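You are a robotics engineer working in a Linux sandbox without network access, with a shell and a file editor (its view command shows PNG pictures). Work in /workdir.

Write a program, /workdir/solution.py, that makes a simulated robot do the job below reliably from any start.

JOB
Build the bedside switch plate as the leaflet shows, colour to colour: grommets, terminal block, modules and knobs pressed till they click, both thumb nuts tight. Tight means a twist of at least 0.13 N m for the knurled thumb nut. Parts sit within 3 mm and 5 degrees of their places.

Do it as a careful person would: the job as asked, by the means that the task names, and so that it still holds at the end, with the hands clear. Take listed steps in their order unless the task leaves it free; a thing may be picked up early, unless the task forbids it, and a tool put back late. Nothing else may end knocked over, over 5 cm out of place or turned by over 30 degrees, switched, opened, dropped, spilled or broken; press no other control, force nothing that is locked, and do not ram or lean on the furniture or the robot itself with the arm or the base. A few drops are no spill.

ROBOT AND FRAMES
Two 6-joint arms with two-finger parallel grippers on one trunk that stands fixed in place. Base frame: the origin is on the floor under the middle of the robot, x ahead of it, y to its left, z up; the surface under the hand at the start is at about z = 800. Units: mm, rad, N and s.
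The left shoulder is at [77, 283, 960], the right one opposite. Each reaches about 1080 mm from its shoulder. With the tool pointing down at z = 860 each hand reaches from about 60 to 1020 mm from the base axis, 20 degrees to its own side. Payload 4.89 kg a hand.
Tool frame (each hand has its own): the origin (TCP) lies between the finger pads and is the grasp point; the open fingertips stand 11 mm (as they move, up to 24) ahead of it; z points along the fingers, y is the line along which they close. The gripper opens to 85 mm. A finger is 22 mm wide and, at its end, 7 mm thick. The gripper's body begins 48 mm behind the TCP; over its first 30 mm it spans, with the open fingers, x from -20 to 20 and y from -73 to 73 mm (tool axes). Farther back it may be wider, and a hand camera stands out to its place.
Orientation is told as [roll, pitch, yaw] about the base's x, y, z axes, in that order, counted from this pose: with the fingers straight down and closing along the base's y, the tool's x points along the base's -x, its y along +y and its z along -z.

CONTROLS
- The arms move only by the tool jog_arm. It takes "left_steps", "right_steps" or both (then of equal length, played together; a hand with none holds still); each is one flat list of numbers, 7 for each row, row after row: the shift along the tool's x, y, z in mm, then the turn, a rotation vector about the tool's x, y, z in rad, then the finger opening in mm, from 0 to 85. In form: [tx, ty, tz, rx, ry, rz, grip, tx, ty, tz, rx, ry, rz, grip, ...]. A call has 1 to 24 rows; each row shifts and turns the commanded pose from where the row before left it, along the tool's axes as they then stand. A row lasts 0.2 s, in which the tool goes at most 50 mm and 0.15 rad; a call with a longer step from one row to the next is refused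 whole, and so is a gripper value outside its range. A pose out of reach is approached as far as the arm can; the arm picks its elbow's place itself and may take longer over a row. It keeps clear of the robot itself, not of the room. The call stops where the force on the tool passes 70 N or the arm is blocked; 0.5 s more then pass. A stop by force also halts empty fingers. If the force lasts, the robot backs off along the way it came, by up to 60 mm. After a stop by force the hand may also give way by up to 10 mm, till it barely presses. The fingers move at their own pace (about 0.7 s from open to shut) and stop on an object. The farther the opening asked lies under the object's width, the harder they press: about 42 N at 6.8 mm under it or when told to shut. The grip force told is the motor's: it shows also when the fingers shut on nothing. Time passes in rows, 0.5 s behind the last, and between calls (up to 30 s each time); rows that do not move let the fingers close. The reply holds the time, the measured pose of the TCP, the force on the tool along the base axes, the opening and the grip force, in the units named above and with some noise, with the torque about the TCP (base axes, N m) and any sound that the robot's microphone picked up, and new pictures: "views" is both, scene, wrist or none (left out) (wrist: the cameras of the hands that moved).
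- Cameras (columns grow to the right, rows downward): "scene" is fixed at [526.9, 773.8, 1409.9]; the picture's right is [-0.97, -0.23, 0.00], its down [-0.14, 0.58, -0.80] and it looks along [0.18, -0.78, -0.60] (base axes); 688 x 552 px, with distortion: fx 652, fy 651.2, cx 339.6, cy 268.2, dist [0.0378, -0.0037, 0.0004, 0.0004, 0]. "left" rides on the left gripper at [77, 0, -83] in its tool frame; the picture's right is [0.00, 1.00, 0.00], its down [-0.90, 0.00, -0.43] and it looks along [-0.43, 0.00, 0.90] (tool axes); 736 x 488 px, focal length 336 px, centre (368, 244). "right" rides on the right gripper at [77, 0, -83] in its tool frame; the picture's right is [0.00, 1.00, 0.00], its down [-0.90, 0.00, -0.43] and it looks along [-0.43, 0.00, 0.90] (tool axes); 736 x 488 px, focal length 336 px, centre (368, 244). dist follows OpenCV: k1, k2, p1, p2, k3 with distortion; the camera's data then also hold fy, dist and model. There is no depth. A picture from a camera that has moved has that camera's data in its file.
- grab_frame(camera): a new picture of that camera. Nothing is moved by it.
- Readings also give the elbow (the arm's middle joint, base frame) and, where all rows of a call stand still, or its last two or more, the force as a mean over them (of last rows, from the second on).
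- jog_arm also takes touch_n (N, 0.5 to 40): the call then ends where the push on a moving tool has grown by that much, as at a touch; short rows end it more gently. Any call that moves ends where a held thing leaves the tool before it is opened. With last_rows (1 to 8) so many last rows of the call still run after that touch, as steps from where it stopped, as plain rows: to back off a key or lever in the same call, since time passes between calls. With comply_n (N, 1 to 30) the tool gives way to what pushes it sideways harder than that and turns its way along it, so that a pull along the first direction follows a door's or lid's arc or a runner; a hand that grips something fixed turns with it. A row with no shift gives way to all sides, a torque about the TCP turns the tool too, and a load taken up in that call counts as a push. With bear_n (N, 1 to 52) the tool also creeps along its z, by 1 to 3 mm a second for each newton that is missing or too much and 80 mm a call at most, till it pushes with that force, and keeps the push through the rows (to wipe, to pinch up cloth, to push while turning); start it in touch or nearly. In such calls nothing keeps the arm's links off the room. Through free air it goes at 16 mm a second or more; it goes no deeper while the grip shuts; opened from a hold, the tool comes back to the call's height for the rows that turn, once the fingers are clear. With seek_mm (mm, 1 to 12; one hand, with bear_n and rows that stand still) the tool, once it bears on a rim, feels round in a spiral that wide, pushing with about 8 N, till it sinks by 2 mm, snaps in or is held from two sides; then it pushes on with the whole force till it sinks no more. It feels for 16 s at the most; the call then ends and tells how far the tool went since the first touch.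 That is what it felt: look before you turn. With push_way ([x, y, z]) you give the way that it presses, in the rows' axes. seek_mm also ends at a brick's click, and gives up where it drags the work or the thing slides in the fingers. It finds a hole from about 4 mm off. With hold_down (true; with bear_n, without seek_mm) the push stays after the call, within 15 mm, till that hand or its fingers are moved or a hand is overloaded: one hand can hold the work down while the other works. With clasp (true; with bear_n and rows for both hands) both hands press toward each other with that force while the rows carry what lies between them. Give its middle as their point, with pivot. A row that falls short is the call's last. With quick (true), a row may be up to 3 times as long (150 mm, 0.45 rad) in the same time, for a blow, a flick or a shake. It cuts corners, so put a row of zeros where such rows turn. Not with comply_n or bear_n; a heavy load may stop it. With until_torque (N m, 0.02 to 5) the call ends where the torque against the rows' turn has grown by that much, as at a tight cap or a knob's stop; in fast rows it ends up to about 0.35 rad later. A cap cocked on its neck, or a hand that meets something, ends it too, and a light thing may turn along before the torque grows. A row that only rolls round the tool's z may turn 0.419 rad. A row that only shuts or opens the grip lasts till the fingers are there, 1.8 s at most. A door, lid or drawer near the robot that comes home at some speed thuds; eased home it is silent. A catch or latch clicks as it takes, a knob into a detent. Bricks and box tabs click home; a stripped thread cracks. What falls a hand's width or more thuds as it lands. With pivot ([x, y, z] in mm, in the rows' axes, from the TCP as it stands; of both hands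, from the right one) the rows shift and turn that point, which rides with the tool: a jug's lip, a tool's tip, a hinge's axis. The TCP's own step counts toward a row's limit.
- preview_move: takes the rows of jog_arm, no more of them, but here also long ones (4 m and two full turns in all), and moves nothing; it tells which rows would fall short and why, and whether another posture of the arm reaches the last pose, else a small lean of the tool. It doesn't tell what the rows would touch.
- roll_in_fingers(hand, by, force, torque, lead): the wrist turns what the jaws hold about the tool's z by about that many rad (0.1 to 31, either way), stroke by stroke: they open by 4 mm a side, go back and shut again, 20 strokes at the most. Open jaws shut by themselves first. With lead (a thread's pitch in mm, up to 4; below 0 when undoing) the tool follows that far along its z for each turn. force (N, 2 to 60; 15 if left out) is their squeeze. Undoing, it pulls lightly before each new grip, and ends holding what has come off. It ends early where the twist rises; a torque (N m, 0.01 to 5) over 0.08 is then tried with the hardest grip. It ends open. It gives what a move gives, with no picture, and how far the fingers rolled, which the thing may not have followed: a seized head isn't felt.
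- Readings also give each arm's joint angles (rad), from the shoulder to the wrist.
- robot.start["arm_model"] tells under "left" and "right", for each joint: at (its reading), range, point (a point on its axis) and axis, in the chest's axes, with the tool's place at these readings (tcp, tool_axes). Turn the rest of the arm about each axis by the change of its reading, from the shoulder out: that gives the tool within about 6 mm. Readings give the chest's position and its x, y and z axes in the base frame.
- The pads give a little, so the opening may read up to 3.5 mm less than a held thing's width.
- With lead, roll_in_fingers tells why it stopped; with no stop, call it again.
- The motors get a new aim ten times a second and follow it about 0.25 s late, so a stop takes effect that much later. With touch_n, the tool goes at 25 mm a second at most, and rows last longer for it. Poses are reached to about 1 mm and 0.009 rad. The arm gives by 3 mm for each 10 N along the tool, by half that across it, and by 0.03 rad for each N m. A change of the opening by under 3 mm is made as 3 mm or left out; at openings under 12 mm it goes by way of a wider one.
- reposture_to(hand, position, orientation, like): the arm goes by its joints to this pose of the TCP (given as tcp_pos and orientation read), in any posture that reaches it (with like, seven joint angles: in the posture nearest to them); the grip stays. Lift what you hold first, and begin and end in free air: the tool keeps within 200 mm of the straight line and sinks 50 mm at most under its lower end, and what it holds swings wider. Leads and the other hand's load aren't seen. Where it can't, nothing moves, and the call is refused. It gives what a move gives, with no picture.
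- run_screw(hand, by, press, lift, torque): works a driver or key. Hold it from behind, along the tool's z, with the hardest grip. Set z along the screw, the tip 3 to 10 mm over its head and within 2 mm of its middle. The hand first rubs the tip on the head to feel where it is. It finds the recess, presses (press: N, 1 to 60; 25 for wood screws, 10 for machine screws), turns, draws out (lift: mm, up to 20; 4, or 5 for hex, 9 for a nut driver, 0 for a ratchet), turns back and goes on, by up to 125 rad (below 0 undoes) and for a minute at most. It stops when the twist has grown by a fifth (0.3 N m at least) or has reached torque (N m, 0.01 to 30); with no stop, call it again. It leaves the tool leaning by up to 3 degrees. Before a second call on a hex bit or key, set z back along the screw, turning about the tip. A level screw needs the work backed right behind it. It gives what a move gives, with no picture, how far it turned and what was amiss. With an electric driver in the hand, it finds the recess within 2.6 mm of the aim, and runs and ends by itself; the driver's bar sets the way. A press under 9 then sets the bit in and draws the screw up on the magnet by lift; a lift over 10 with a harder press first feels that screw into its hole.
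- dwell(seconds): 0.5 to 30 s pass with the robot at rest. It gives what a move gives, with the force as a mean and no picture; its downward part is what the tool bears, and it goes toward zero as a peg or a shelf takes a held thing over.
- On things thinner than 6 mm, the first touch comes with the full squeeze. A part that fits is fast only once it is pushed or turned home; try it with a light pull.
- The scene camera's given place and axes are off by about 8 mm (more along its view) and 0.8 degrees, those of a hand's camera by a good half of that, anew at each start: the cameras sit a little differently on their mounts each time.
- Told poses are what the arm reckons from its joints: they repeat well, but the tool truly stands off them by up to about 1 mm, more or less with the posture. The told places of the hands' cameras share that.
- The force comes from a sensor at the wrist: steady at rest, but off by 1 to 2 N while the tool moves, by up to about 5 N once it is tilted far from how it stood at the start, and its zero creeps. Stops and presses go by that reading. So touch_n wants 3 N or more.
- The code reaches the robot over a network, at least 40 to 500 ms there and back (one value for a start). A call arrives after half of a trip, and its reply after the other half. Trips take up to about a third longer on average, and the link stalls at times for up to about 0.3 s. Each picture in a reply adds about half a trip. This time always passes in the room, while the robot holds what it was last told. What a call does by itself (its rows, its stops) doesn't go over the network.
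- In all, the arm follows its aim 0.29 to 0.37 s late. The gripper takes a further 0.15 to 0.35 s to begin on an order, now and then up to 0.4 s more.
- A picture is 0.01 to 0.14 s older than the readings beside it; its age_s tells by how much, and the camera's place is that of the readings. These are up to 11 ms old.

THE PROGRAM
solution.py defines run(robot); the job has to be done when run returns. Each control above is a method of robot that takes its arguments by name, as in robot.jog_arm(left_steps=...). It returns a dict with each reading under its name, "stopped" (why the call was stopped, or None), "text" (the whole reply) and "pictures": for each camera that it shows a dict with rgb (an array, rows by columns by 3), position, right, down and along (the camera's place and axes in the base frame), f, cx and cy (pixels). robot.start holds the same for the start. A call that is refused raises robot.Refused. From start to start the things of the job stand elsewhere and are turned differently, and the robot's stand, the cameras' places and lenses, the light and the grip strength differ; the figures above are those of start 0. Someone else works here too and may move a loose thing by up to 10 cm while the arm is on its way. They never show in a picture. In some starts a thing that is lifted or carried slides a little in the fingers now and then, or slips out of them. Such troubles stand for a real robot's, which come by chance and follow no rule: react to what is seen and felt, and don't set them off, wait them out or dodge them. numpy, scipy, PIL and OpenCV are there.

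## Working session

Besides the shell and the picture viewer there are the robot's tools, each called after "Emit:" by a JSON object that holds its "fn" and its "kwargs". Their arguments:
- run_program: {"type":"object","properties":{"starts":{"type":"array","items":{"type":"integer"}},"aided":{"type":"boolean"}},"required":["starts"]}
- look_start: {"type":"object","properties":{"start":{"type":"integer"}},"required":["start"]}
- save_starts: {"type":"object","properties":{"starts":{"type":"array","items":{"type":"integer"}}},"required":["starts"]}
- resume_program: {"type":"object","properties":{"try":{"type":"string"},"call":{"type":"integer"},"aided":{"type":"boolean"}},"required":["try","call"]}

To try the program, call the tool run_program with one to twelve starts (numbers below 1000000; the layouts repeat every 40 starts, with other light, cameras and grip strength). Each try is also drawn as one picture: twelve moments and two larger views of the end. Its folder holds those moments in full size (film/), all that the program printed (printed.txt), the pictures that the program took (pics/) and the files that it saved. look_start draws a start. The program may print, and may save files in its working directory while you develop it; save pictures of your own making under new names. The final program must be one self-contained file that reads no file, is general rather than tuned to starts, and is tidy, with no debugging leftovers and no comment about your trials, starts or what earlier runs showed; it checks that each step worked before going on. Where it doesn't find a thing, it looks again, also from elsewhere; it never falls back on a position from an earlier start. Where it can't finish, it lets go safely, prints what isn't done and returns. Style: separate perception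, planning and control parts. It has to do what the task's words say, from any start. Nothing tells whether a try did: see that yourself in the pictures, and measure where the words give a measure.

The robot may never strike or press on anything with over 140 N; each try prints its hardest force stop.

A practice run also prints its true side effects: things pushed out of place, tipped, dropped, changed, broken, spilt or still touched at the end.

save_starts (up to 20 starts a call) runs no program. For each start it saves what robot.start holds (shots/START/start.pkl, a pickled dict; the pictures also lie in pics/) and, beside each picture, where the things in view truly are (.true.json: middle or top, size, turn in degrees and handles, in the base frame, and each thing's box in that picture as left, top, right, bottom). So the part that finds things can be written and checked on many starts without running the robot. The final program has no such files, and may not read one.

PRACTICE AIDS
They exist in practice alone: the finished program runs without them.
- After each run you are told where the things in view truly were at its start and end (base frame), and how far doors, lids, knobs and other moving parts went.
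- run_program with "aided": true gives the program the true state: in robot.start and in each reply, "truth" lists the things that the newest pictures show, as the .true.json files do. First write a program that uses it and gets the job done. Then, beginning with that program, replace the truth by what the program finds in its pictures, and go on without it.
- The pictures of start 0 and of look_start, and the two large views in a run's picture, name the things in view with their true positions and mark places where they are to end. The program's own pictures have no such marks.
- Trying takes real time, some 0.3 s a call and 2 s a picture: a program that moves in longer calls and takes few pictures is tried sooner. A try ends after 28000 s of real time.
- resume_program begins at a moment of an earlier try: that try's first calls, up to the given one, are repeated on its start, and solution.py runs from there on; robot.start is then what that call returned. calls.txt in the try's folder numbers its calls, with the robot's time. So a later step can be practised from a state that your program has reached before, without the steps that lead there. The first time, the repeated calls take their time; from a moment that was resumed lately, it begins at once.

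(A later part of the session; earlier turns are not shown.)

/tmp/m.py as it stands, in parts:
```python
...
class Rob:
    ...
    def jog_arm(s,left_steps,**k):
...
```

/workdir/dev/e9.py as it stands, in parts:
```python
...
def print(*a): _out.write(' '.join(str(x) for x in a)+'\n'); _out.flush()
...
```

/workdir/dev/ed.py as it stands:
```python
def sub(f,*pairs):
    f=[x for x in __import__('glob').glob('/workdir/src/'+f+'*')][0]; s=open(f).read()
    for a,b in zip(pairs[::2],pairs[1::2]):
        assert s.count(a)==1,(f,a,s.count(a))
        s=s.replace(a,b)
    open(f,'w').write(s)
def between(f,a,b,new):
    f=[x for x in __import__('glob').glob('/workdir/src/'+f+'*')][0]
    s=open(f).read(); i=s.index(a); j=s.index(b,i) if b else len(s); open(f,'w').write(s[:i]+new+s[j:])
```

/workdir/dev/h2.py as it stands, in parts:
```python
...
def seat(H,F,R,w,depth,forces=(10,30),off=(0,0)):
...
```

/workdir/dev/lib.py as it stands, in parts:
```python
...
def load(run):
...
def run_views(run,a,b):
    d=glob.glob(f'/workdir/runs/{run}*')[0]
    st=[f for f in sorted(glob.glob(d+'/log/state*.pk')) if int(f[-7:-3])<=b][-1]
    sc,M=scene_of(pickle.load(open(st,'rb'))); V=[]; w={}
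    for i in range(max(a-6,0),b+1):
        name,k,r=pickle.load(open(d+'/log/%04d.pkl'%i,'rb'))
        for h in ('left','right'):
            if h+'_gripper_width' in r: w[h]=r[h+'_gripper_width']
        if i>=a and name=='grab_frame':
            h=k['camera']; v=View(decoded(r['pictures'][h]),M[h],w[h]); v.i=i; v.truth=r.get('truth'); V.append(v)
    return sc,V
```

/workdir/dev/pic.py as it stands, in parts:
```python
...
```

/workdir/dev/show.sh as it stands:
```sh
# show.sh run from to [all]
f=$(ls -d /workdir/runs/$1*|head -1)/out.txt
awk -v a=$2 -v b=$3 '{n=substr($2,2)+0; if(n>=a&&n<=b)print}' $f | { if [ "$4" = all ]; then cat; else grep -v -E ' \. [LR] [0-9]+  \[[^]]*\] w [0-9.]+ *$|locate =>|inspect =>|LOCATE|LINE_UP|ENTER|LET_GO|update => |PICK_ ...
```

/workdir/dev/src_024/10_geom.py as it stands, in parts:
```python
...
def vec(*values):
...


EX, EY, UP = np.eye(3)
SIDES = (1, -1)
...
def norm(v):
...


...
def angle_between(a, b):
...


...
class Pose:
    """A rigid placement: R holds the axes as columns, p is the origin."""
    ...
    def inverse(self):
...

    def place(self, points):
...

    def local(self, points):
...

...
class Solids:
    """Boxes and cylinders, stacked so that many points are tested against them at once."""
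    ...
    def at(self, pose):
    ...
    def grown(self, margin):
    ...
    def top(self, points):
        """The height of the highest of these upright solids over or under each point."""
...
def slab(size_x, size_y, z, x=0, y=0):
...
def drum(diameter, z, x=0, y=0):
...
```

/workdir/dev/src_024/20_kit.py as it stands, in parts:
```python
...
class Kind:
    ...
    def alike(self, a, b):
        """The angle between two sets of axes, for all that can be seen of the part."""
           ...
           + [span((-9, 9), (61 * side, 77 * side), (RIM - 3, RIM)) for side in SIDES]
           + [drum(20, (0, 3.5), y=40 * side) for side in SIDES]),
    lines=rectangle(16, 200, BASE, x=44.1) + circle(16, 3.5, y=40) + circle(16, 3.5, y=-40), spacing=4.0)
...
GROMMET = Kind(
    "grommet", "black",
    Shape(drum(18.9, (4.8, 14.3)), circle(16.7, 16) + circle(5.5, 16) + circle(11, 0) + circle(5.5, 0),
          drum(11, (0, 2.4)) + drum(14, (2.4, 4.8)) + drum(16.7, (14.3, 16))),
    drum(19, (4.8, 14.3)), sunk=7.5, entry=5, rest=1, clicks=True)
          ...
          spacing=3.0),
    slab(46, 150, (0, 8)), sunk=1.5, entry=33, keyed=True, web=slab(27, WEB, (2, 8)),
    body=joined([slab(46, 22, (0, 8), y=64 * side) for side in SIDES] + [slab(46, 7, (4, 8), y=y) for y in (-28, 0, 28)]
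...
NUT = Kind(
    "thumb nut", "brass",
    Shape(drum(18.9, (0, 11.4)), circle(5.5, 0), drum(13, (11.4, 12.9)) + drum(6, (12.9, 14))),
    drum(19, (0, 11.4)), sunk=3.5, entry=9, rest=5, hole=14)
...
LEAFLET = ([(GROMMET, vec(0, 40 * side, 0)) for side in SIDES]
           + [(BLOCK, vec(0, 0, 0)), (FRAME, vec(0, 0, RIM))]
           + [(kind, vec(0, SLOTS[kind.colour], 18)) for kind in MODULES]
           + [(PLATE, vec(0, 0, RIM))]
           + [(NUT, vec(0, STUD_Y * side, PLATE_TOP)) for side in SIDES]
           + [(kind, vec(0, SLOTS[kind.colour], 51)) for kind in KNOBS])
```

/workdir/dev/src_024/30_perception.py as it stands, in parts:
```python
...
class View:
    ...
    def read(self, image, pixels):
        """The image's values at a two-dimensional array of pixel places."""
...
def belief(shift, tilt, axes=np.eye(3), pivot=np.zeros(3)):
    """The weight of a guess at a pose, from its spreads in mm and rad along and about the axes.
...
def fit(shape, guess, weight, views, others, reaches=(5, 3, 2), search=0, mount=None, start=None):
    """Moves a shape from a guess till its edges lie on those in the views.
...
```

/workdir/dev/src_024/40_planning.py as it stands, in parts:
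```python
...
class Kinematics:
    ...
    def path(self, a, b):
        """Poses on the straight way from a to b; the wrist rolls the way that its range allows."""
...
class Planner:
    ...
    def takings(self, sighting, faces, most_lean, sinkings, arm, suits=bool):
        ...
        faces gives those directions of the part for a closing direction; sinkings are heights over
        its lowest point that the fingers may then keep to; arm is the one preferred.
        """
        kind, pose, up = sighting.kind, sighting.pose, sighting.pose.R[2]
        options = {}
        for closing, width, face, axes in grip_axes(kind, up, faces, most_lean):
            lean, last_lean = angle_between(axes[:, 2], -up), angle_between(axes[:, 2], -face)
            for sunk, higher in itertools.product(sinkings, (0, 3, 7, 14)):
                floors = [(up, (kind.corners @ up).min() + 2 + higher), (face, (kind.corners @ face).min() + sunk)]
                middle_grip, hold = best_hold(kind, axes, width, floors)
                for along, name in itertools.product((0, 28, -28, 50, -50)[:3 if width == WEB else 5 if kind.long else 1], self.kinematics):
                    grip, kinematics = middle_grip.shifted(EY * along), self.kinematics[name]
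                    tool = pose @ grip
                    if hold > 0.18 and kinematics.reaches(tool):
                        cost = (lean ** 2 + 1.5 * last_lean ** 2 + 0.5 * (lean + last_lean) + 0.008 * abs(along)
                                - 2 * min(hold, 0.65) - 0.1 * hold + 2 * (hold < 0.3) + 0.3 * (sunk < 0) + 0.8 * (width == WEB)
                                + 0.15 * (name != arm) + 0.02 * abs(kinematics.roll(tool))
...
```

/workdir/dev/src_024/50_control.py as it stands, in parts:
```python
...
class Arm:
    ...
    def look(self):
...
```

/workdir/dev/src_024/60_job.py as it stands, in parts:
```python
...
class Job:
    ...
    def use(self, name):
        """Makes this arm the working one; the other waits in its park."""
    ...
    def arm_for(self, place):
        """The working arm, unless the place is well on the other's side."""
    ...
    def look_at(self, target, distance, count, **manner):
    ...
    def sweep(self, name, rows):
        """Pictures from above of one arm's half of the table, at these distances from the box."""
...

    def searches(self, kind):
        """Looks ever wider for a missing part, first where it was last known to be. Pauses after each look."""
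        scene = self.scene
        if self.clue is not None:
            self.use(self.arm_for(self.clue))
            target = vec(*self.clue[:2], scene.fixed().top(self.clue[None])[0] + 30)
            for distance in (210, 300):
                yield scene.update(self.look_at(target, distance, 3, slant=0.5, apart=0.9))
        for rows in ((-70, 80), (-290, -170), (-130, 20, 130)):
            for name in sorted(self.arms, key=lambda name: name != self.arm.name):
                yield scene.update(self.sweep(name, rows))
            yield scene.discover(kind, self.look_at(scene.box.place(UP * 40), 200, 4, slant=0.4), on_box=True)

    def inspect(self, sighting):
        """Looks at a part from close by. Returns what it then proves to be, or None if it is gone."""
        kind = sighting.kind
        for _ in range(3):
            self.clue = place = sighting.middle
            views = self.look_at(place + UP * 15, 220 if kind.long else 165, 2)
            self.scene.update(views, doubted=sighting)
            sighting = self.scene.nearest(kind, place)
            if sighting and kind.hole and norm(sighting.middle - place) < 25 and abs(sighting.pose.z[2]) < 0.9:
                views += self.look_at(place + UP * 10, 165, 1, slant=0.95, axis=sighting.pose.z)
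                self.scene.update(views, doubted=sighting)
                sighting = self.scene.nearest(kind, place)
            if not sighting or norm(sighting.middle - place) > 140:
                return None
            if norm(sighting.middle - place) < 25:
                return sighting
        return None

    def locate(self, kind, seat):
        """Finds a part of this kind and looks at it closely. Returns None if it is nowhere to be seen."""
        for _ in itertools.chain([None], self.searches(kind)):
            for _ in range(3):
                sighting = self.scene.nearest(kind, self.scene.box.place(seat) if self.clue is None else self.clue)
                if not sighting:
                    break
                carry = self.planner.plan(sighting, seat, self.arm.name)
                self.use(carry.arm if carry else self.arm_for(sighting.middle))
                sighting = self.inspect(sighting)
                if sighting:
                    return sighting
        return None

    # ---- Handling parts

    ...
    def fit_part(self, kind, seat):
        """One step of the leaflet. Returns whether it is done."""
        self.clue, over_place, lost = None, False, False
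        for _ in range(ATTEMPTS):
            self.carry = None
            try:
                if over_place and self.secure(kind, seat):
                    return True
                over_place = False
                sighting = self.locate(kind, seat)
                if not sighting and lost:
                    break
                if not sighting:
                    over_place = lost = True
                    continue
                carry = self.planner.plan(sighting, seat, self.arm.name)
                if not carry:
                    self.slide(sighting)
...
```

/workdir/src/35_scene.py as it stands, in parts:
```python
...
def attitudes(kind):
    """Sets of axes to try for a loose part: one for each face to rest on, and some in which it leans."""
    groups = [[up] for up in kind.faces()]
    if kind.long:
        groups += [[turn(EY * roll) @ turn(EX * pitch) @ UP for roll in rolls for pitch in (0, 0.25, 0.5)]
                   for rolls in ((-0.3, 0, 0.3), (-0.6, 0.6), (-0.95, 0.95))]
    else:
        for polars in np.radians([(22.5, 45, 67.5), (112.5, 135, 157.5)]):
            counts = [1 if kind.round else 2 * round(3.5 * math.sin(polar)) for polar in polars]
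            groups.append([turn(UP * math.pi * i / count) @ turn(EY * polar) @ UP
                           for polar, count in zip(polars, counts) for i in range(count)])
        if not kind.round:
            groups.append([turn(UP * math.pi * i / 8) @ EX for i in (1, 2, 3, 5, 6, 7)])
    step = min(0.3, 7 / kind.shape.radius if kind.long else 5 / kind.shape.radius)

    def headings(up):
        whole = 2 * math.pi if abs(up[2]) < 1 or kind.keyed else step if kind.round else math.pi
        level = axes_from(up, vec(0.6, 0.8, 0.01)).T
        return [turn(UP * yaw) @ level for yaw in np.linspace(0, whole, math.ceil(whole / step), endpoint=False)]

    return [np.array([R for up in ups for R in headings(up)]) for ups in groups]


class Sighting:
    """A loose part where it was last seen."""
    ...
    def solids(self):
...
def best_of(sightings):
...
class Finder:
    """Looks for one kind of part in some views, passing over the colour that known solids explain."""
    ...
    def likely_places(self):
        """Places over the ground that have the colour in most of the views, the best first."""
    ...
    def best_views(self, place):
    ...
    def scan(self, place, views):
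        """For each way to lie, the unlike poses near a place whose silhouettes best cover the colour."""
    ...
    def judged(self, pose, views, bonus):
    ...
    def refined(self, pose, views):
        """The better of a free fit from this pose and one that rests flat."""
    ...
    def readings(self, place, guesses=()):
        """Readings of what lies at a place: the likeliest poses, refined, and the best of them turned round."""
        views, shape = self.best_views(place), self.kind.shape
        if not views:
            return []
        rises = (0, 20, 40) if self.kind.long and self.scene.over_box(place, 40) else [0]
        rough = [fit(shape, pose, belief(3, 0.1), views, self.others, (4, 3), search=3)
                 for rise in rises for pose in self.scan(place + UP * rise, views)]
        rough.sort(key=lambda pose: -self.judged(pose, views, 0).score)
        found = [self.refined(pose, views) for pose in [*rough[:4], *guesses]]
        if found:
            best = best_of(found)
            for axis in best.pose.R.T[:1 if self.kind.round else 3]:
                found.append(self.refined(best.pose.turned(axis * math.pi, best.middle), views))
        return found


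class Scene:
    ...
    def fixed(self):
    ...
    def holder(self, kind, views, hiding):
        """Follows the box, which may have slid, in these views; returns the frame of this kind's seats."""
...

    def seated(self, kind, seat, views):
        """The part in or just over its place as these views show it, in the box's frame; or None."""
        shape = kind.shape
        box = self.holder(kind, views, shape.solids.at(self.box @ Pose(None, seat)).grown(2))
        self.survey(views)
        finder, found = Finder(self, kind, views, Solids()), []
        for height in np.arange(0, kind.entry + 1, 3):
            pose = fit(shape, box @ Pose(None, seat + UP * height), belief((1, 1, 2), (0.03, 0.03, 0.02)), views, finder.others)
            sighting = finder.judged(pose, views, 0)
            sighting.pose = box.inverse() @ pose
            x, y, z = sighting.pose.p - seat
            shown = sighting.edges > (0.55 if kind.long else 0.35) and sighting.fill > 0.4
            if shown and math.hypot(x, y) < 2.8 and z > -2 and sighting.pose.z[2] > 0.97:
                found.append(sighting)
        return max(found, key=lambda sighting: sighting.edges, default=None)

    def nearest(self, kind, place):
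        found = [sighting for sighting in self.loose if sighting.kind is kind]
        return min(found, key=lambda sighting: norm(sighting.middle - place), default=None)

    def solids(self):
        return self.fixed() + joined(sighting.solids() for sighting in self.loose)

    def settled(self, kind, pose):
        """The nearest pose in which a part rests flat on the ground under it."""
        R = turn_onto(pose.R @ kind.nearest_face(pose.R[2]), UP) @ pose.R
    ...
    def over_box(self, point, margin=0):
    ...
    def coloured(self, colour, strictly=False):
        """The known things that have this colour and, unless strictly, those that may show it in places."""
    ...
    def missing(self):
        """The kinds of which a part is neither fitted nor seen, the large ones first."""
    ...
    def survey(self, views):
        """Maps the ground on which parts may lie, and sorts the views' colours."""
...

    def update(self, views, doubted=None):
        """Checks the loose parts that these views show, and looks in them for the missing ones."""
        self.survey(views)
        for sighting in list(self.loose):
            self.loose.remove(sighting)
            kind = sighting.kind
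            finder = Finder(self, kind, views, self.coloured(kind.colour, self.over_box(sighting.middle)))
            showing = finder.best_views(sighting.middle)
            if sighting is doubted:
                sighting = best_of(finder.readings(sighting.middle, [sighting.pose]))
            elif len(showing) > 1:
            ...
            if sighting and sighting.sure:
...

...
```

```bash
cd /workdir; cat > /tmp/e2.py <<'EOF'
exec(open('/workdir/dev/ed.py').read())
sub('35','''        rises = (0, 20, 40) if self.kind.long and self.scene.over_box(place, 40) else [0]
        rough = [fit(shape, pose, belief(3, 0.1), views, self.others, (4, 3), search=3)
                 for rise in rises for pose in self.scan(place + UP * rise, views)]
''','''        rough = [fit(shape, pose, belief(3, 0.1), views, self.others, (4, 3), search=3)
                 for pose in self.scan(place, views)]
''',
'step = min(0.3, 7 / kind.shape.radius if kind.long else 5 / kind.shape.radius)','step = 0.085 if kind.long else min(0.3, 5 / kind.shape.radius)')
between('35','    def update(self, views, doubted=None):',None,'''    def update(self, views, doubted=None, on_box=None):
        """Checks the loose parts that these views show, and looks in them for the missing ones.

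        One of the kind on_box is looked for in and on the box as well.
        """
        self.survey(views)
        for sighting in list(self.loose):
            self.loose.remove(sighting)
            kind = sighting.kind
            finder = Finder(self, kind, views, self.coloured(kind.colour, self.over_box(sighting.middle, 15)))
            showing = finder.best_views(sighting.middle)
            if sighting is doubted:
                sighting = best_of(finder.readings(sighting.middle, [sighting.pose]))
            elif len(showing) > 1:
                sighting = finder.refined(sighting.pose, showing)
            if sighting and sighting.sure:
                self.loose.append(sighting)
        for kind in self.missing():
            finder = Finder(self, kind, views, self.coloured(kind.colour))
            found = [sighting for place in finder.likely_places()[:5] for sighting in finder.readings(place)]
            best = best_of(found + (self.readings_on_box(kind, views) if kind is on_box else []))
            if best and best.sure:
                self.loose.append(best)

    def readings_on_box(self, kind, views):
        finder = Finder(self, kind, views, self.coloured(kind.colour, strictly=True))
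        if kind.long:
            places = self.box.place(list(itertools.product([0], (-70, 0, 70), (12, 31, 50))))
        else:
            places = [place for place in finder.likely_places() if self.over_box(place)][:5]
        return [sighting for place in places for sighting in finder.readings(place)]
''')
between('35','    def seated(self, kind, seat, views):','    def nearest(self','''    def seated(self, kind, seat, views):
        """The part in or just over its place as these views show it, in the box's frame; or None."""
        shape = kind.shape
        box = self.holder(kind, views, shape.solids.at(self.box @ Pose(None, seat)).grown(2))
        self.survey(views)
        finder = Finder(self, kind, views, Solids())

        def in_place(sighting):
            pose = box.inverse() @ sighting.pose
            x, y, z = pose.p - seat
            return math.hypot(x, y) < 2.8 and -2 < z < kind.entry + 2 and pose.z[2] > 0.97

        weight = belief((1, 1, 2), (0.03, 0.03, 0.02))
        poses = [fit(shape, box @ Pose(None, seat + UP * height), weight, views, finder.others)
                 for height in np.arange(0, kind.entry + 1, 3)]
        found = filter(in_place, (finder.judged(pose, views, 0) for pose in poses))
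        best = max(found, key=lambda sighting: sighting.edges, default=None)
        if not best or best.edges < (0.55 if kind.long else 0.35) or best.fill < 0.4:
            return None
        askew = [other for other in finder.readings(best.middle) if not in_place(other)]
        if any(other.edges > best.edges + 0.1 and other.score > best.score for other in askew):
            return None
        return Sighting(kind, box.inverse() @ best.pose, best.score, best.edges, best.fill)

''')
between('60','    def searches(self, kind):','    def inspect(self','''    def searches(self, kind):
        """Looks ever wider for a missing part, first where it was last known to be. Pauses after each look."""
        scene, clue = self.scene, self.clue
        if clue is not None:
            self.use(self.arm_for(clue))
            target = vec(*clue[:2], scene.fixed().top(clue[None])[0] + 30)
            for distance in (210, 300):
                views = self.look_at(target, distance, 3, slant=0.5, apart=0.9)
                yield scene.update(views, on_box=kind if scene.over_box(clue, 40) else None)
        for rows in ((-70, 80), (-290, -170), (-130, 20, 130)):
            for name in sorted(self.arms, key=lambda name: name != self.arm.name):
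                yield scene.update(self.sweep(name, rows))
            yield scene.update(self.look_at(scene.box.place(UP * 40), 200, 4, slant=0.4), on_box=kind)

''')
sub('60','''    def locate(self, kind, seat):
        """Finds a part of this kind and looks at it closely. Returns None if it is nowhere to be seen."""''',
'''    def locate(self, kind, seat, least_score):
        """Finds a part of this kind and looks at it closely. Returns None if it is nowhere to be seen."""''',
'''                sighting = self.inspect(sighting)
                if sighting:
                    return sighting
''','''                sighting = self.inspect(sighting)
                if sighting and sighting.score > least_score:
                    return sighting
                if sighting:
                    self.scene.loose.remove(sighting)
''',
'sighting = self.locate(kind, seat)','sighting = self.locate(kind, seat, 0 if lost else 0.66)')
sub('20','''           + [drum(20, (0, 3.5), y=40 * side) for side in SIDES]),''','''           + [drum(20, (0, 3.5), y=40 * side) for side in SIDES]),''',
'slab(46, 150, (0, 8)), sunk=1.5, entry=33','slab(46, 150, (0, 8)), sunk=0.3, entry=33')
sub('40','floors = [(up, (kind.corners @ up).min() + 2 + higher),','floors = [(up, (kind.corners @ up).min() + min(2, kind.sunk) + higher),')
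EOF
python3 /tmp/e2.py
cat > dev/seats.py <<'EOF'
exec(open('/workdir/dev/lib.py').read())
import re
_r=Finder.readings
def rd(self,place,guesses=()):
    r=_r(self,place,guesses); rd.last=r; return r
Finder.readings=rd
for f in sorted(sum((glob.glob('/workdir/runs/%s*/out.txt'%r) for r in sys.argv[1:]),[])):
    run=f.split('/')[3]; step=0; L=open(f).read().split('\n')
    for i,l in enumerate(L):
        if ' STEP ' in l: step+=1
        if 'SEE_SEATED' in l:
            a=int(l.split('#')[1].split()[0])
            nxt=[x for x in L[i+1:i+30] if 'see_seated =>' in x or 'secure =>' in x or 'TROUBLE' in x]
            if not nxt or 'TROUBLE' in nxt[0]: continue
            b=int(nxt[0].split('#')[1].split()[0]); was='see_seated =>' in nxt[0]
            sc,V=run_views(run+'' if False else run[:4]+run[4:]+'/../'+run if False else run,a+1,b) if os.path.isdir('/workdir/runs/'+run) else None
            sc.fitted=LEAFLET[:step]; kind,seat=LEAFLET[step]; rd.last=[]
            sc.loose=[s for s in sc.loose if not (s.kind is kind and (kind not in (GROMMET,NUT) or norm((s.middle-sc.box.place(seat))[:2])<20))]
            if not V: continue
            s=sc.seated(kind,seat,V)
            o=max(rd.last,key=lambda s:s.edges,default=None)
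            print(run,a,kind.name,'was',was,'now',None if s is None else 'e %.2f sc %.2f z %.1f'%(s.edges,s.score,s.pose.p[2]-seat[2]),'' if o is None else '| free e %.2f sc %.2f d %s tilt %.0f'%(o.edges,o.score,(sc.box.local(o.pose.p)-seat).round(1),math.degrees(angle_between(o.pose.z,UP))),'CHANGED' if was!=(s is not None) else '',flush=True)
EOF
sed -i "s#d=glob.glob(f'/workdir/runs/{run}\*')\[0\]#d=sorted(glob.glob(f'/workdir/runs/{run}*'))[0]#" dev/lib.py
export OMP_NUM_THREADS=1; (python3 dev/seats.py 023 > /tmp/s23.txt 2>&1 &) ; python3 dev/seats.py 024 > /tmp/s24.txt 2>&1; sleep 20; cat /tmp/s23.txt /tmp/s24.txt | python3 -c "
import sys,re
n=0
for l in sys.stdin:
    m=re.search(r'now e (\S+) .*free e (\S+)',l)
    n+=1
    if 'CHANGED' in l or not m and 'was True' in l or (m and float(m[2])>float(m[1])+0.04) or 'Error' in l: print(l.rstrip())
print(n)"
```

```text
023_start57 368 faceplate was True now e 0.77 sc 1.13 z 0.2 | free e 0.84 sc 1.17 d [0.3 1.1 0.6] tilt 0
023_start62 155 grid frame was True now None  CHANGED
023_start62 396 red dimmer was True now None | free e 0.55 sc 1.00 d [-1.4  0.5  5.4] tilt 6 CHANGED
023_start62 445 red dimmer was True now e 0.38 sc 0.78 z 9.8 | free e 0.64 sc 1.10 d [1.1 1.2 5.2] tilt 7
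024_start45 564 blue dimmer was True now None | free e 0.58 sc 0.81 d [ 4.5  1.  10. ] tilt 27 CHANGED
024_start45 575 blue dimmer was True now None | free e 0.61 sc 0.84 d [4.5 1.4 9.6] tilt 27 CHANGED
103
```

```bash
cd /workdir; cat > /tmp/e3.py <<'EOF'
exec(open('/workdir/dev/ed.py').read())
between('35','''        weight = belief((1, 1, 2), (0.03, 0.03, 0.02))''','''        return Sighting(kind, box.inverse() @ best.pose''','''        weight = belief((1, 1, 2), (0.03, 0.03, 0.02))
        found = finder.readings(box.place(seat + shape.middle + UP * kind.rest))
        for height in np.arange(0, kind.entry + 1, 3):
            pose = fit(shape, box @ Pose(None, seat + UP * height), weight, views, finder.others)
            found.append(finder.judged(pose, views, 0))
        best = max(filter(in_place, found), key=lambda sighting: sighting.edges, default=None)
        if not best or best.edges < (0.55 if kind.long else 0.35) or best.fill < 0.4:
            return None
        if any(other.edges > best.edges + 0.1 and other.score > best.score for other in found):
            return None
''')
sub('35','''            return math.hypot(x, y) < 2.8 and -2 < z < kind.entry + 2 and pose.z[2] > 0.97''','''            return math.hypot(x, y) < 2.8 and -2 < z < kind.entry + 2 and kind.alike(pose.R, np.eye(3)) < 0.25''')
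EOF
python3 /tmp/e3.py; export OMP_NUM_THREADS=1; (python3 dev/seats.py 023 > /tmp/s23.txt 2>&1 &) ; python3 dev/seats.py 024 > /tmp/s24.txt 2>&1; sleep 25; cat /tmp/s23.txt /tmp/s24.txt | grep -E 'CHANGED|Error'; cat /tmp/s23.txt /tmp/s24.txt | grep 'now e' | awk '{print}' | sed -E 's/^[^ ]+ [0-9]+ //; s/was True now//; s/\|.*//' | sort | awk '{k=$1; z=$NF; a[k]=a[k]" "z} END{for(k in a)print k,a[k]}'; grep -h -E 'see_seated =>' runs/023*/out.txt | sed -E 's/.*in box P\[ *//; s/\].*//' | awk '{printf "%s ",$3}'
```

```text
023_start62 155 grid frame was True now None | free e 0.48 sc 0.51 d [-2.7 52.7  8.4] tilt 179 CHANGED
023_start62 396 red dimmer was True now None | free e 0.55 sc 1.01 d [-1.3  0.5  5.3] tilt 6 CHANGED
024_start45 564 blue dimmer was True now None | free e 0.58 sc 0.81 d [ 4.5  1.  10. ] tilt 27 CHANGED
grid  0.3 0.6 0.2 0.3 0.5 0.5 0.1 0.3 0.4 0.4 0.2 0.3 0.6 0.6
rocker  -0.4 2.9 1.5 1.5
terminal  2.1 2.0
red  6.2 5.6 5.4 5.6 5.2
thumb  5.1 4.4 -0.0 4.7 5.2 0.5 4.7 5.1 4.9 5.1 -0.3 0.2 4.9 4.8 0.3 5.1 4.6 4.7 -0.6 4.6 -0.3 0.2 4.6 4.3 5.0 4.7 5.1 -0.3 -0.1 -0.1 -0.3 0.1 0.0 -0.3 -0.2 5.2 0.1 -0.3 0.0 -0.1 -0.4 0.3 5.7 5.4
charger  1.0
faceplate  7.0 0.4 0.2 0.6 0.5 7.0 0.1 6.9 0.1 0.2 0.3 -0.1 0.3 -0.0
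blue  2.1
25.6 24.9 54. 49.1 53.7 48.8 25.2 25.3 53.4 48.8 53.3 48.6 25.2 25.2 54.2 49. 53.8 49.1 25.4 25.6 54.1 49. 54.1 48.9 25.5 21. 17.6 23.6 26.8 24.2 27.9 23.6 23.2 25.6 25. 54.4 49.1 53.8 49.3 25.5 25.3 54.1 49. 54. 48.9 25.3 25.2 54.5 49.1 53.6 48.9 25.3 25.1 53.8 49.1 54.4 49. 25.6 25.1 53.8 48.7 54.1 48.7 
```

```bash
cd /workdir; grep -h -E 'faceplate|blue dimmer|rocker' /tmp/s23.txt /tmp/s24.txt
```

```text
023_start40 555 faceplate was True now e 0.78 sc 1.13 z -0.1 | free e 0.78 sc 1.13 d [ 0.8  0.6 -0.1] tilt 0 
023_start51 410 faceplate was True now e 0.77 sc 1.14 z 0.3 | free e 0.77 sc 1.14 d [-0.6 -0.7  0.3] tilt 1 
023_start57 368 faceplate was True now e 0.77 sc 1.13 z 0.2 | free e 0.77 sc 1.13 d [0.  1.3 0.1] tilt 0 
023_start61 426 faceplate was True now e 0.73 sc 1.15 z 0.6 | free e 0.73 sc 1.15 d [ 0.6 -0.2  0.6] tilt 0 
023_start62 295 rocker switch was True now e 0.49 sc 0.59 z 2.9 | free e 0.49 sc 0.59 d [ 3.2 -1.   2.8] tilt 3 
023_start62 306 rocker switch was True now e 0.43 sc 0.65 z -0.4 | free e 0.52 sc 0.73 d [ 2.9 -0.5 -3.2] tilt 3 
023_start64 467 faceplate was True now e 0.79 sc 1.20 z -0.0 | free e 0.79 sc 1.20 d [ 0.8 -0.9 -0.1] tilt 1 
023_start69 421 faceplate was True now e 0.79 sc 1.14 z 0.3 | free e 0.79 sc 1.14 d [-0.   0.9  0.4] tilt 1 
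023_start71 449 faceplate was True now e 0.72 sc 1.09 z 0.2 | free e 0.72 sc 1.09 d [0.6 0.4 0.2] tilt 1 
023_start76 421 faceplate was True now e 0.75 sc 1.18 z 0.1 | free e 0.75 sc 1.18 d [-0.1 -0.5 -0.1] tilt 0 
023_start77 424 faceplate was True now e 0.75 sc 1.17 z 0.1 | free e 0.75 sc 1.17 d [1.  0.2 0.2] tilt 2 
024_start42 663 faceplate was True now e 0.75 sc 1.11 z 0.5 | free e 0.75 sc 1.11 d [0.  1.2 0.5] tilt 1 
024_start45 448 rocker switch was True now e 0.70 sc 0.80 z 1.5 | free e 0.70 sc 0.80 d [ 0.9 -0.5  1.9] tilt 2 
024_start45 564 blue dimmer was True now None | free e 0.58 sc 0.81 d [ 4.5  1.  10. ] tilt 27 CHANGED
024_start45 575 blue dimmer was True now e 0.39 sc 0.63 z 2.1 | free e 0.46 sc 0.67 d [-6.4  0.3 43.3] tilt 176 
024_start45 659 faceplate was False now None | free e 0.78 sc 1.16 d [ 3.3 23.1 12.8] tilt 19 
024_start45 780 faceplate was False now None | free e 0.41 sc 0.79 d [ 6.7 23.  10.8] tilt 7 
024_start47 311 rocker switch was True now e 0.70 sc 0.76 z 1.5 | free e 0.70 sc 0.76 d [ 1.  -1.   1.6] tilt 2 
024_start47 425 blue dimmer was False now None | free e 0.33 sc 0.35 d [-1.  -2.4 18.2] tilt 3 
024_start47 676 faceplate was False now None | free e 0.45 sc 0.59 d [-0.6 -1.3 -4.4] tilt 4 
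024_start52 462 blue dimmer was False now None | free e 0.56 sc 0.99 d [  1.3 -14.4  14.8] tilt 0 
024_start52 606 faceplate was False now None | free e 0.37 sc 0.45 d [-1.  -0.2  1.6] tilt 3 
024_start52 713 faceplate was False now None | free e 0.30 sc 0.66 d [20.4 38.1  8.8] tilt 7 
024_start63 518 faceplate was True now e 0.69 sc 1.06 z 7.0 | free e 0.69 sc 1.06 d [0.8 1.  7.8] tilt 5 
024_start63 530 faceplate was True now e 0.75 sc 1.16 z 7.0 | free e 0.75 sc 1.16 d [1.1 0.6 7.6] tilt 5 
024_start63 541 faceplate was True now e 0.75 sc 1.17 z 6.9 | free e 0.75 sc 1.17 d [1.1 0.6 7.4] tilt 5 
024_start63 576 faceplate was True now e 0.71 sc 1.08 z 0.4 | free e 0.71 sc 1.08 d [0.6 0.1 0.4] tilt 1 
```

```bash
cd /workdir; cat /tmp/s23.txt /tmp/s24.txt | grep 'now e' | grep -v start62 | sed -E 's/^[^ ]+ [0-9]+ //; s/was True now//; s/\|.*//' | sort | awk '{k=$1; z=$(NF-4); a[k]=a[k]" "z} END{for(k in a)print k,a[k]}'; grep -h 'see_seated =>' runs/020*/out.txt runs/022*/out.txt | sed -E 's/.*r\[[^]]*\]//' | awk '{printf "%s ",$2}'
```

```text
grid  0.76 0.76 0.78 0.78 0.79 0.80 0.80 0.80 0.80 0.80 0.82 0.83 0.84 0.85
rocker  0.70 0.70
terminal  0.73 0.79
thumb  0.47 0.47 0.49 0.51 0.51 0.52 0.52 0.52 0.52 0.52 0.53 0.53 0.54 0.54 0.54 0.56 0.56 0.56 0.57 0.57 0.57 0.57 0.57 0.58 0.58 0.59 0.59 0.60 0.60 0.60 0.60 0.60 0.60 0.61 0.61 0.61 0.62 0.63 0.64 0.65 0.65 0.65 0.65 0.71
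charger  0.70
faceplate  0.69 0.71 0.72 0.73 0.75 0.75 0.75 0.75 0.75 0.77 0.77 0.78 0.79 0.79
blue  0.39
0.72 0.66 0.47 0.58 0.56 0.63 0.72 0.74 0.77 0.52 0.55 0.45 0.50 0.81 0.75 0.64 0.64 0.54 0.58 0.86 0.75 0.53 0.69 0.54 0.58 0.66 0.77 0.77 0.54 0.59 0.59 0.50 0.79 0.71 0.48 0.55 0.55 0.61 0.82 0.83 0.66 0.58 0.69 0.67 0.62 0.78 0.71 0.75 0.86 0.83 0.83 0.83 0.72 0.65 0.51 0.52 0.53 
```

```bash
cd /workdir; python3 - <<'EOF'
exec(open('/workdir/dev/ed.py').read())
sub('35','best.edges < (0.55 if kind.long else 0.35) or','best.edges < (0.55 if kind.long else 0.45 if kind.clicks else 0.35) or')
EOF
bash dev/show.sh 024_start50 215 330 all | grep -E 'PICK_UP|touch_n|TROUBLE|inspect =>' | head -50;  python3 dev/pic.py c=268,120,468,320 024_start50 220 226 236 241 297 302
```

```text
 504.9 #221 inspect => grommet [788. 114. 844.] sc 0.58 e 0.45 f 0.99 tilt 85 ( 83) d [ 0.3 -0.4 0.7] 
 522.2 #226 . L 10 {'touch_n': 4.5} [785.2, 111.7, 876.9] w 0.0 | stopped in row 10 (left hand): TOUCH; the commanded pose now lies on the row's line, as far along as t
 540.6 #237 inspect => grommet [788. 128. 847.] sc 0.81 e 0.47 f 0.87 tilt 154 ( 43) d [-0.2 -0.1 4.2] BAD 
 550.8 #240 . L 10 {'touch_n': 4.5} [787.9, 128.1, 878.7] w 0.0 | stopped in row 10 (left hand): TOUCH; the commanded pose now lies on the row's line, as far along as t
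 568.9 #251 inspect => grommet [794. 133. 844.] sc 0.73 e 0.40 f 0.92 tilt 69 ( 56) d [ 1.1 -0.2 2.5] BAD 
 581.5 #254 . L 10 {'touch_n': 4.5} [793.9, 136.9, 878.6] w 0.0 | stopped in row 10 (left hand): TOUCH; the commanded pose now lies on the row's line, as far along as t
 599.5 #265 inspect => grommet [799. 141. 844.] sc 0.99 e 0.61 f 0.83 tilt 90 ( 90) d [ 0.5 -0.6 0.5] 
 599.5 #265 PICK_UP Carry(left grommet lean 0 w 19/26 -> [717. 282. 822.] lean 0 grip [23.9 0.1 9.6])
 609.3 #269 . L 7 {'touch_n': 6} [798.4, 142.9, 876.1] w 25.9 | stopped in row 7 (left hand): TOUCH; the commanded pose now lies on the row's line, as far along as th
 609.3 #269 TROUBLE in pick_up : a finger came down on something
 620.6 #276 inspect => grommet [799. 141. 843.] sc 0.87 e 0.58 f 0.79 tilt 91 ( 90) d [ 0.7 -0.5 0.5] 
 620.6 #276 PICK_UP Carry(left grommet lean 0 w 19/26 -> [717. 282. 822.] lean 1 grip [23.4 0.1 9. ])
 630.4 #280 . L 7 {'touch_n': 6} [798.8, 143.0, 876.0] w 26.4 | stopped in row 7 (left hand): TOUCH; the commanded pose now lies on the row's line, as far along as th
 630.4 #280 TROUBLE in pick_up : a finger came down on something
 641.8 #287 inspect => grommet [798. 141. 844.] sc 0.88 e 0.58 f 0.80 tilt 92 ( 90) d [ 0.5 -0.7 0.8] 
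 641.8 #287 PICK_UP Carry(left grommet lean 0 w 19/26 -> [717. 282. 822.] lean 2 grip [23.4 0. 8.8])
 651.7 #291 . L 7 {'touch_n': 6} [798.0, 143.0, 876.4] w 25.9 | stopped in row 7 (left hand): TOUCH; the commanded pose now lies on the row's line, as far along as th
 651.7 #291 TROUBLE in pick_up : a finger came down on something
 663.3 #298 inspect => grommet [799. 141. 844.] sc 0.85 e 0.56 f 0.78 tilt 91 ( 90) d [ 0.6 -0.5 0.9] 
 663.3 #298 PICK_UP Carry(left grommet lean 0 w 19/26 -> [717. 282. 822.] lean 1 grip [23.4 0. 9. ])
 673.6 #302 . L 7 {'touch_n': 6} [798.6, 143.3, 876.3] w 25.9 | stopped in row 7 (left hand): TOUCH; the commanded pose now lies on the row's line, as far along as th
 673.6 #302 TROUBLE in pick_up : a finger came down on something
 685.2 #309 inspect => grommet [799. 141. 844.] sc 0.88 e 0.59 f 0.80 tilt 92 ( 90) d [ 0.6 -0.7 0.7] 
 685.2 #309 PICK_UP Carry(left grommet lean 0 w 19/26 -> [717. 282. 822.] lean 2 grip [23.4 0. 8.9])
 695.5 #313 . L 7 {'touch_n': 6} [798.4, 142.4, 876.1] w 25.7 | stopped in row 7 (left hand): TOUCH; the commanded pose now lies on the row's line, as far along as th
 695.5 #313 TROUBLE in pick_up : a finger came down on something
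 707.1 #320 inspect => grommet [799. 142. 844.] sc 0.89 e 0.59 f 0.79 tilt 92 ( 90) d [ 0.8 -0.4 1. ] 
 707.1 #320 PICK_UP Carry(left grommet lean 0 w 19/26 -> [717. 282. 822.] lean 2 grip [23.4 0. 8.9])
 717.4 #324 . L 7 {'touch_n': 6} [798.5, 143.4, 876.4] w 25.9 | stopped in row 7 (left hand): TOUCH; the commanded pose now lies on the row's line, as far along as th
 717.4 #324 TROUBLE in pick_up : a finger came down on something
```

View /workdir/pics/m.png

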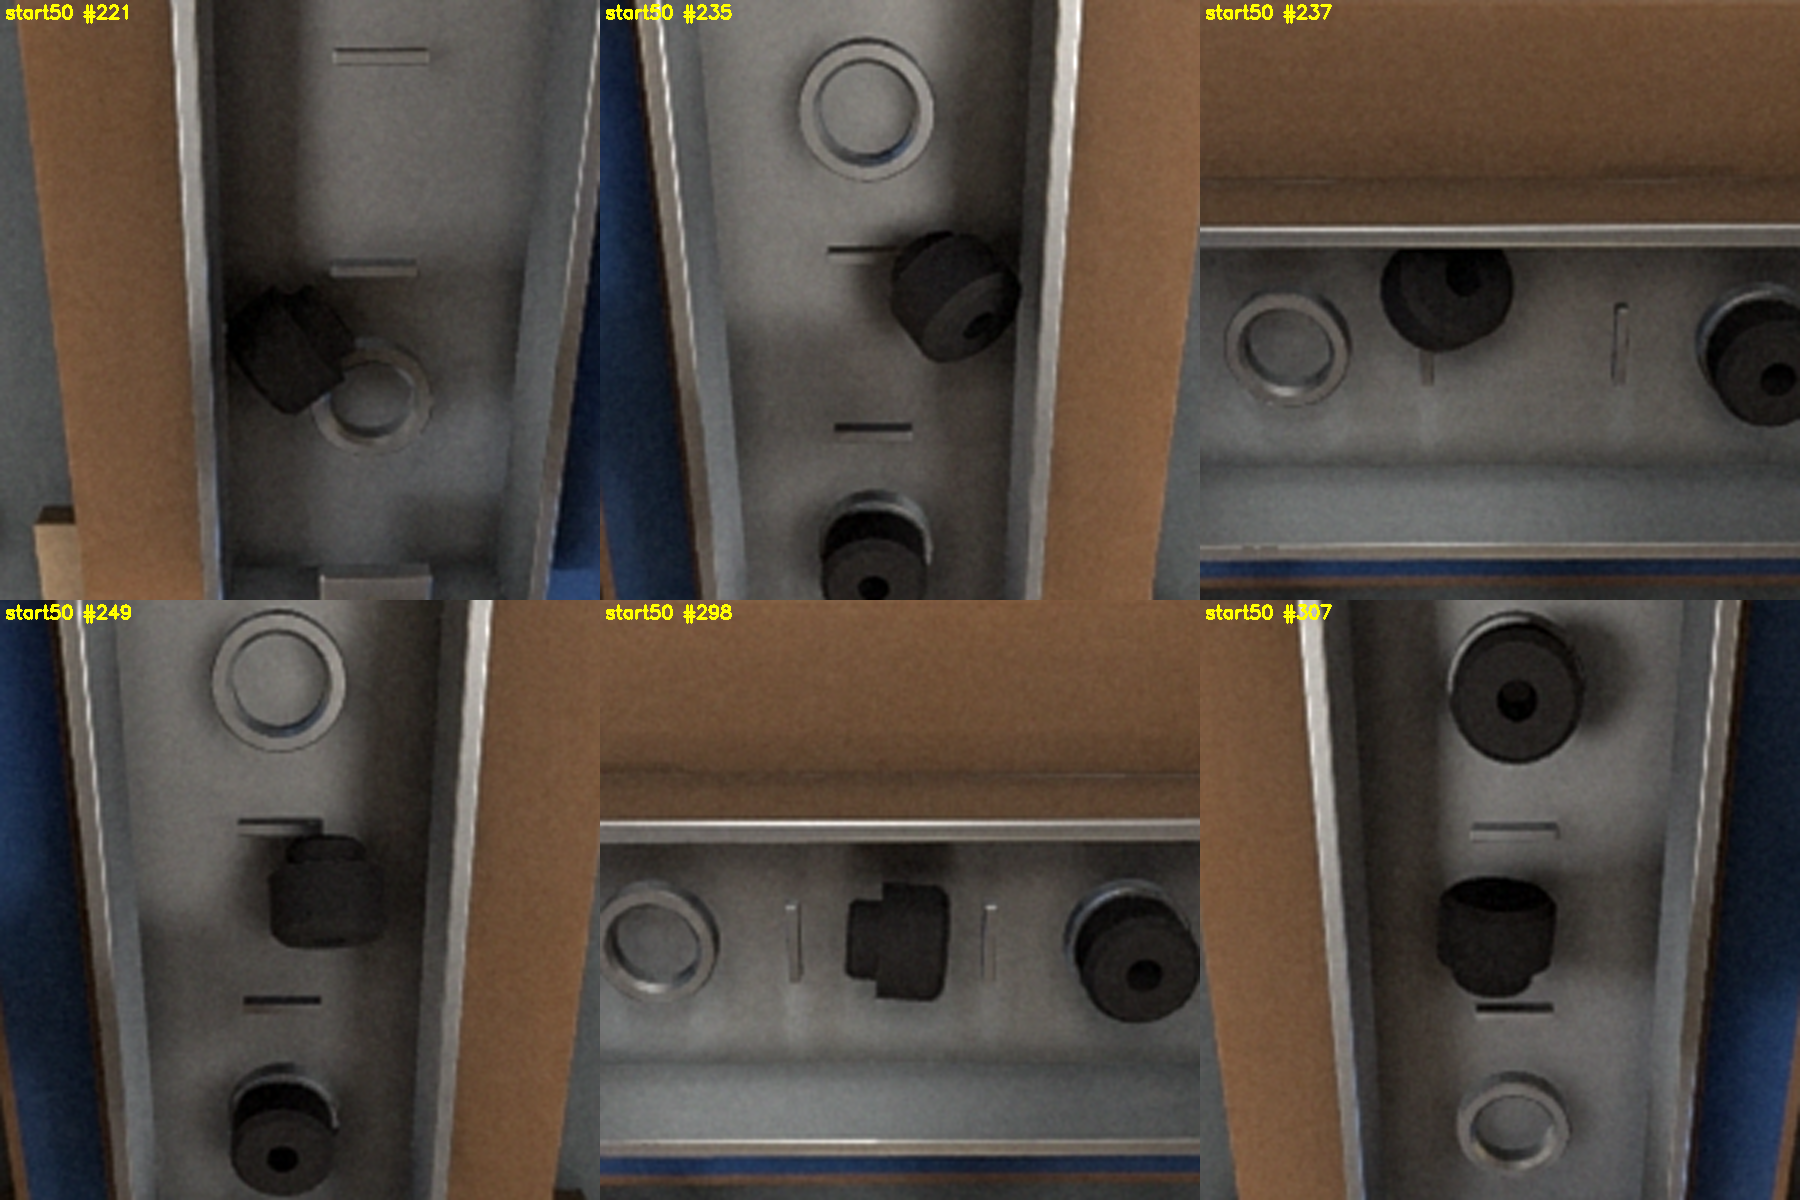

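```bash
cd /workdir; bash dev/show.sh 024_start50 276 283 all; python3 - <<'EOF'
import pickle
for i in (278,280,281):
    n,k,r=pickle.load(open('/workdir/runs/024_start50/log/%04d.pkl'%i,'rb'))
    print(n,{a:b for a,b in r.items() if a.startswith('left') and 'joint' not in a})
EOF
python3 dev/pic.py 024_start50 279 285
```

```text
 620.6 #276 update => None (0.4s)
 620.6 #276 grommet [799. 141. 843.] sc 0.87 e 0.58 f 0.79 tilt 91 ( 90) d [ 0.7 -0.5 0.5] 
 620.6 #276 inspect => grommet [799. 141. 843.] sc 0.87 e 0.58 f 0.79 tilt 91 ( 90) d [ 0.7 -0.5 0.5] 
 620.6 #276 locate => grommet [799. 141. 843.] sc 0.87 e 0.58 f 0.79 tilt 91 ( 90) d [ 0.7 -0.5 0.5] 
 620.6 #276 plan => Carry(left grommet lean 0 w 19/26 -> [717. 282. 822.] lean 1 grip [23.4 0.1 9. ]) (0.6s)
 620.6 #276 PICK_UP Carry(left grommet lean 0 w 19/26 -> [717. 282. 822.] lean 1 grip [23.4 0.1 9. ])
 626.4 #277 . L 16 [798.2, 143.2, 929.0] w 26.4 
 627.6 #278 . L 1 [798.1, 144.2, 901.9] w 26.4 
 627.6 #279 track => (P[798. 132.9 843.7] r[-73.7 -68. -72.2], 0.55) (0.0s)
 630.4 #280 . L 7 {'touch_n': 6} [798.8, 143.0, 876.0] w 26.4 | stopped in row 7 (left hand): TOUCH; the commanded pose now lies on the row's line, as far along as th
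 630.4 #280 TROUBLE in pick_up : a finger came down on something
 630.4 #280 RECOVER
 630.4 #280 LET_GO 26.00
 631.5 #281 . L 1 [798.8, 143.0, 876.1] w 26.4 
 632.7 #282 . L 1 [799.0, 142.9, 883.3] w 26.4 
 634.3 #283 . L 3 [798.8, 143.0, 929.7] w 26.4 
 634.3 #283 LOCATE grommet [ 0. -40. 0.]
 634.3 #283 plan => Carry(left grommet lean 0 w 19/26 -> [717. 282. 822.] lean 1 grip [23.4 0.1 9. ]) (0.9s)
 634.3 #283 INSPECT grommet [799. 141. 843.] sc 0.87 e 0.58 f 0.79 tilt 91 ( 90) d [ 0.7 -1.1 0.5] 
jog_arm {'left_tcp_pos': [798.1, 144.2, 901.9], 'left_orientation': [0.0, 0.0, -1.649], 'left_wrist_force': [0.1, -0.3, 0.0], 'left_torque': [0.03, 0.05, 0.0], 'left_gripper_width': 26.4, 'left_grasp_force': 0.0, 'left_elbow': [355.0, 356.9, 1259.0]}
jog_arm {'left_tcp_pos': [798.8, 143.0, 876.0], 'left_orientation': [0.0, 0.0, -1.649], 'left_wrist_force': [-0.5, 0.0, 0.9], 'left_torque': [-0.03, 0.03, 0.0], 'left_gripper_width': 26.4, 'left_grasp_force': 0.2, 'left_elbow': [362.0, 355.0, 1251.9]}
jog_arm {'left_tcp_pos': [798.8, 143.0, 876.1], 'left_orientation': [0.002, 0.0, -1.649], 'left_wrist_force': [-0.3, 0.0, 0.3], 'left_mean force': [-0.4, 0.04, 0.46], 'left_torque': [-0.01, 0.01, 0.0], 'left_gripper_width': 26.4, 'left_grasp_force': 0.0, 'left_elbow': [362.0, 355.0, 1251.9]}
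```

View /workdir/pics/m.png

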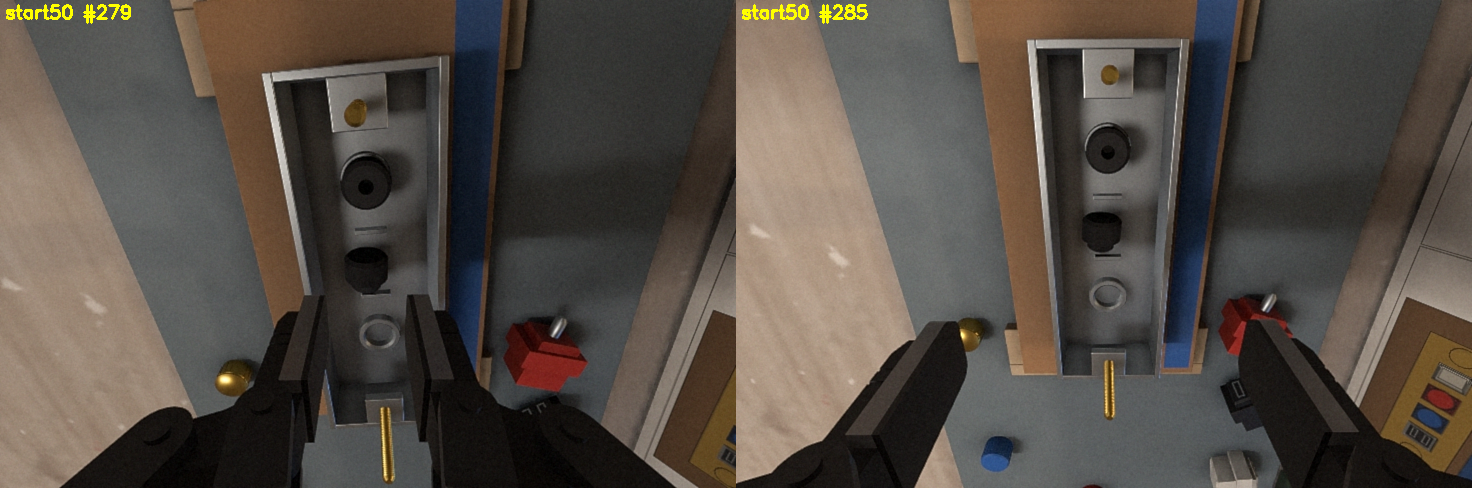

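```bash
cd /workdir; rm -f dev/hook.py; grep -n -E '^ *27[6-9]' runs/024_start50/calls.txt | cut -c1-150; cat > solution.py <<'EOF'
import numpy as np
def run(robot):
    def go(rows,**o):
        r=robot.jog_arm(left_steps=[float(v) for row in rows for v in row],**o); return r
    r=go([[0,0,0,0,0,0,26]]); print(r['left_tcp_pos'])
    top=r['left_tcp_pos'][2]
    for w,dy,dx in ((26,0,0),(22,0,0),(30,0,0),(26,2,0),(26,-2,0),(26,0,-35),(0,0,-35)):
        go([[dx,dy,0,0,0,0,w]]+[[0,0,0,0,0,0,w]]*6)
        r=go([[0,0,3,0,0,0,w]]*14,touch_n=6)
        z=r['left_tcp_pos'][2]
        q=go([[0,0,2,0,0,0,w]]+[[0,0,0,0,0,0,w]]*3) if r['stopped'] else r
        print(w,dy,dx,r['left_tcp_pos'],r['left_gripper_width'],bool(r['stopped']),r['left_wrist_force'],'then',q['left_tcp_pos'],q['left_wrist_force'],q['left_torque'])
        r=go([[0,0,-(top-q['left_tcp_pos'][2]),0,0,0,w],[-dx,-dy,0,0,0,0,w]])
EOF
```

```text
276:276 620.9 s grab_frame
277:277 626.4 s jog_arm
278:278 627.6 s jog_arm
279:279 627.9 s grab_frame
```

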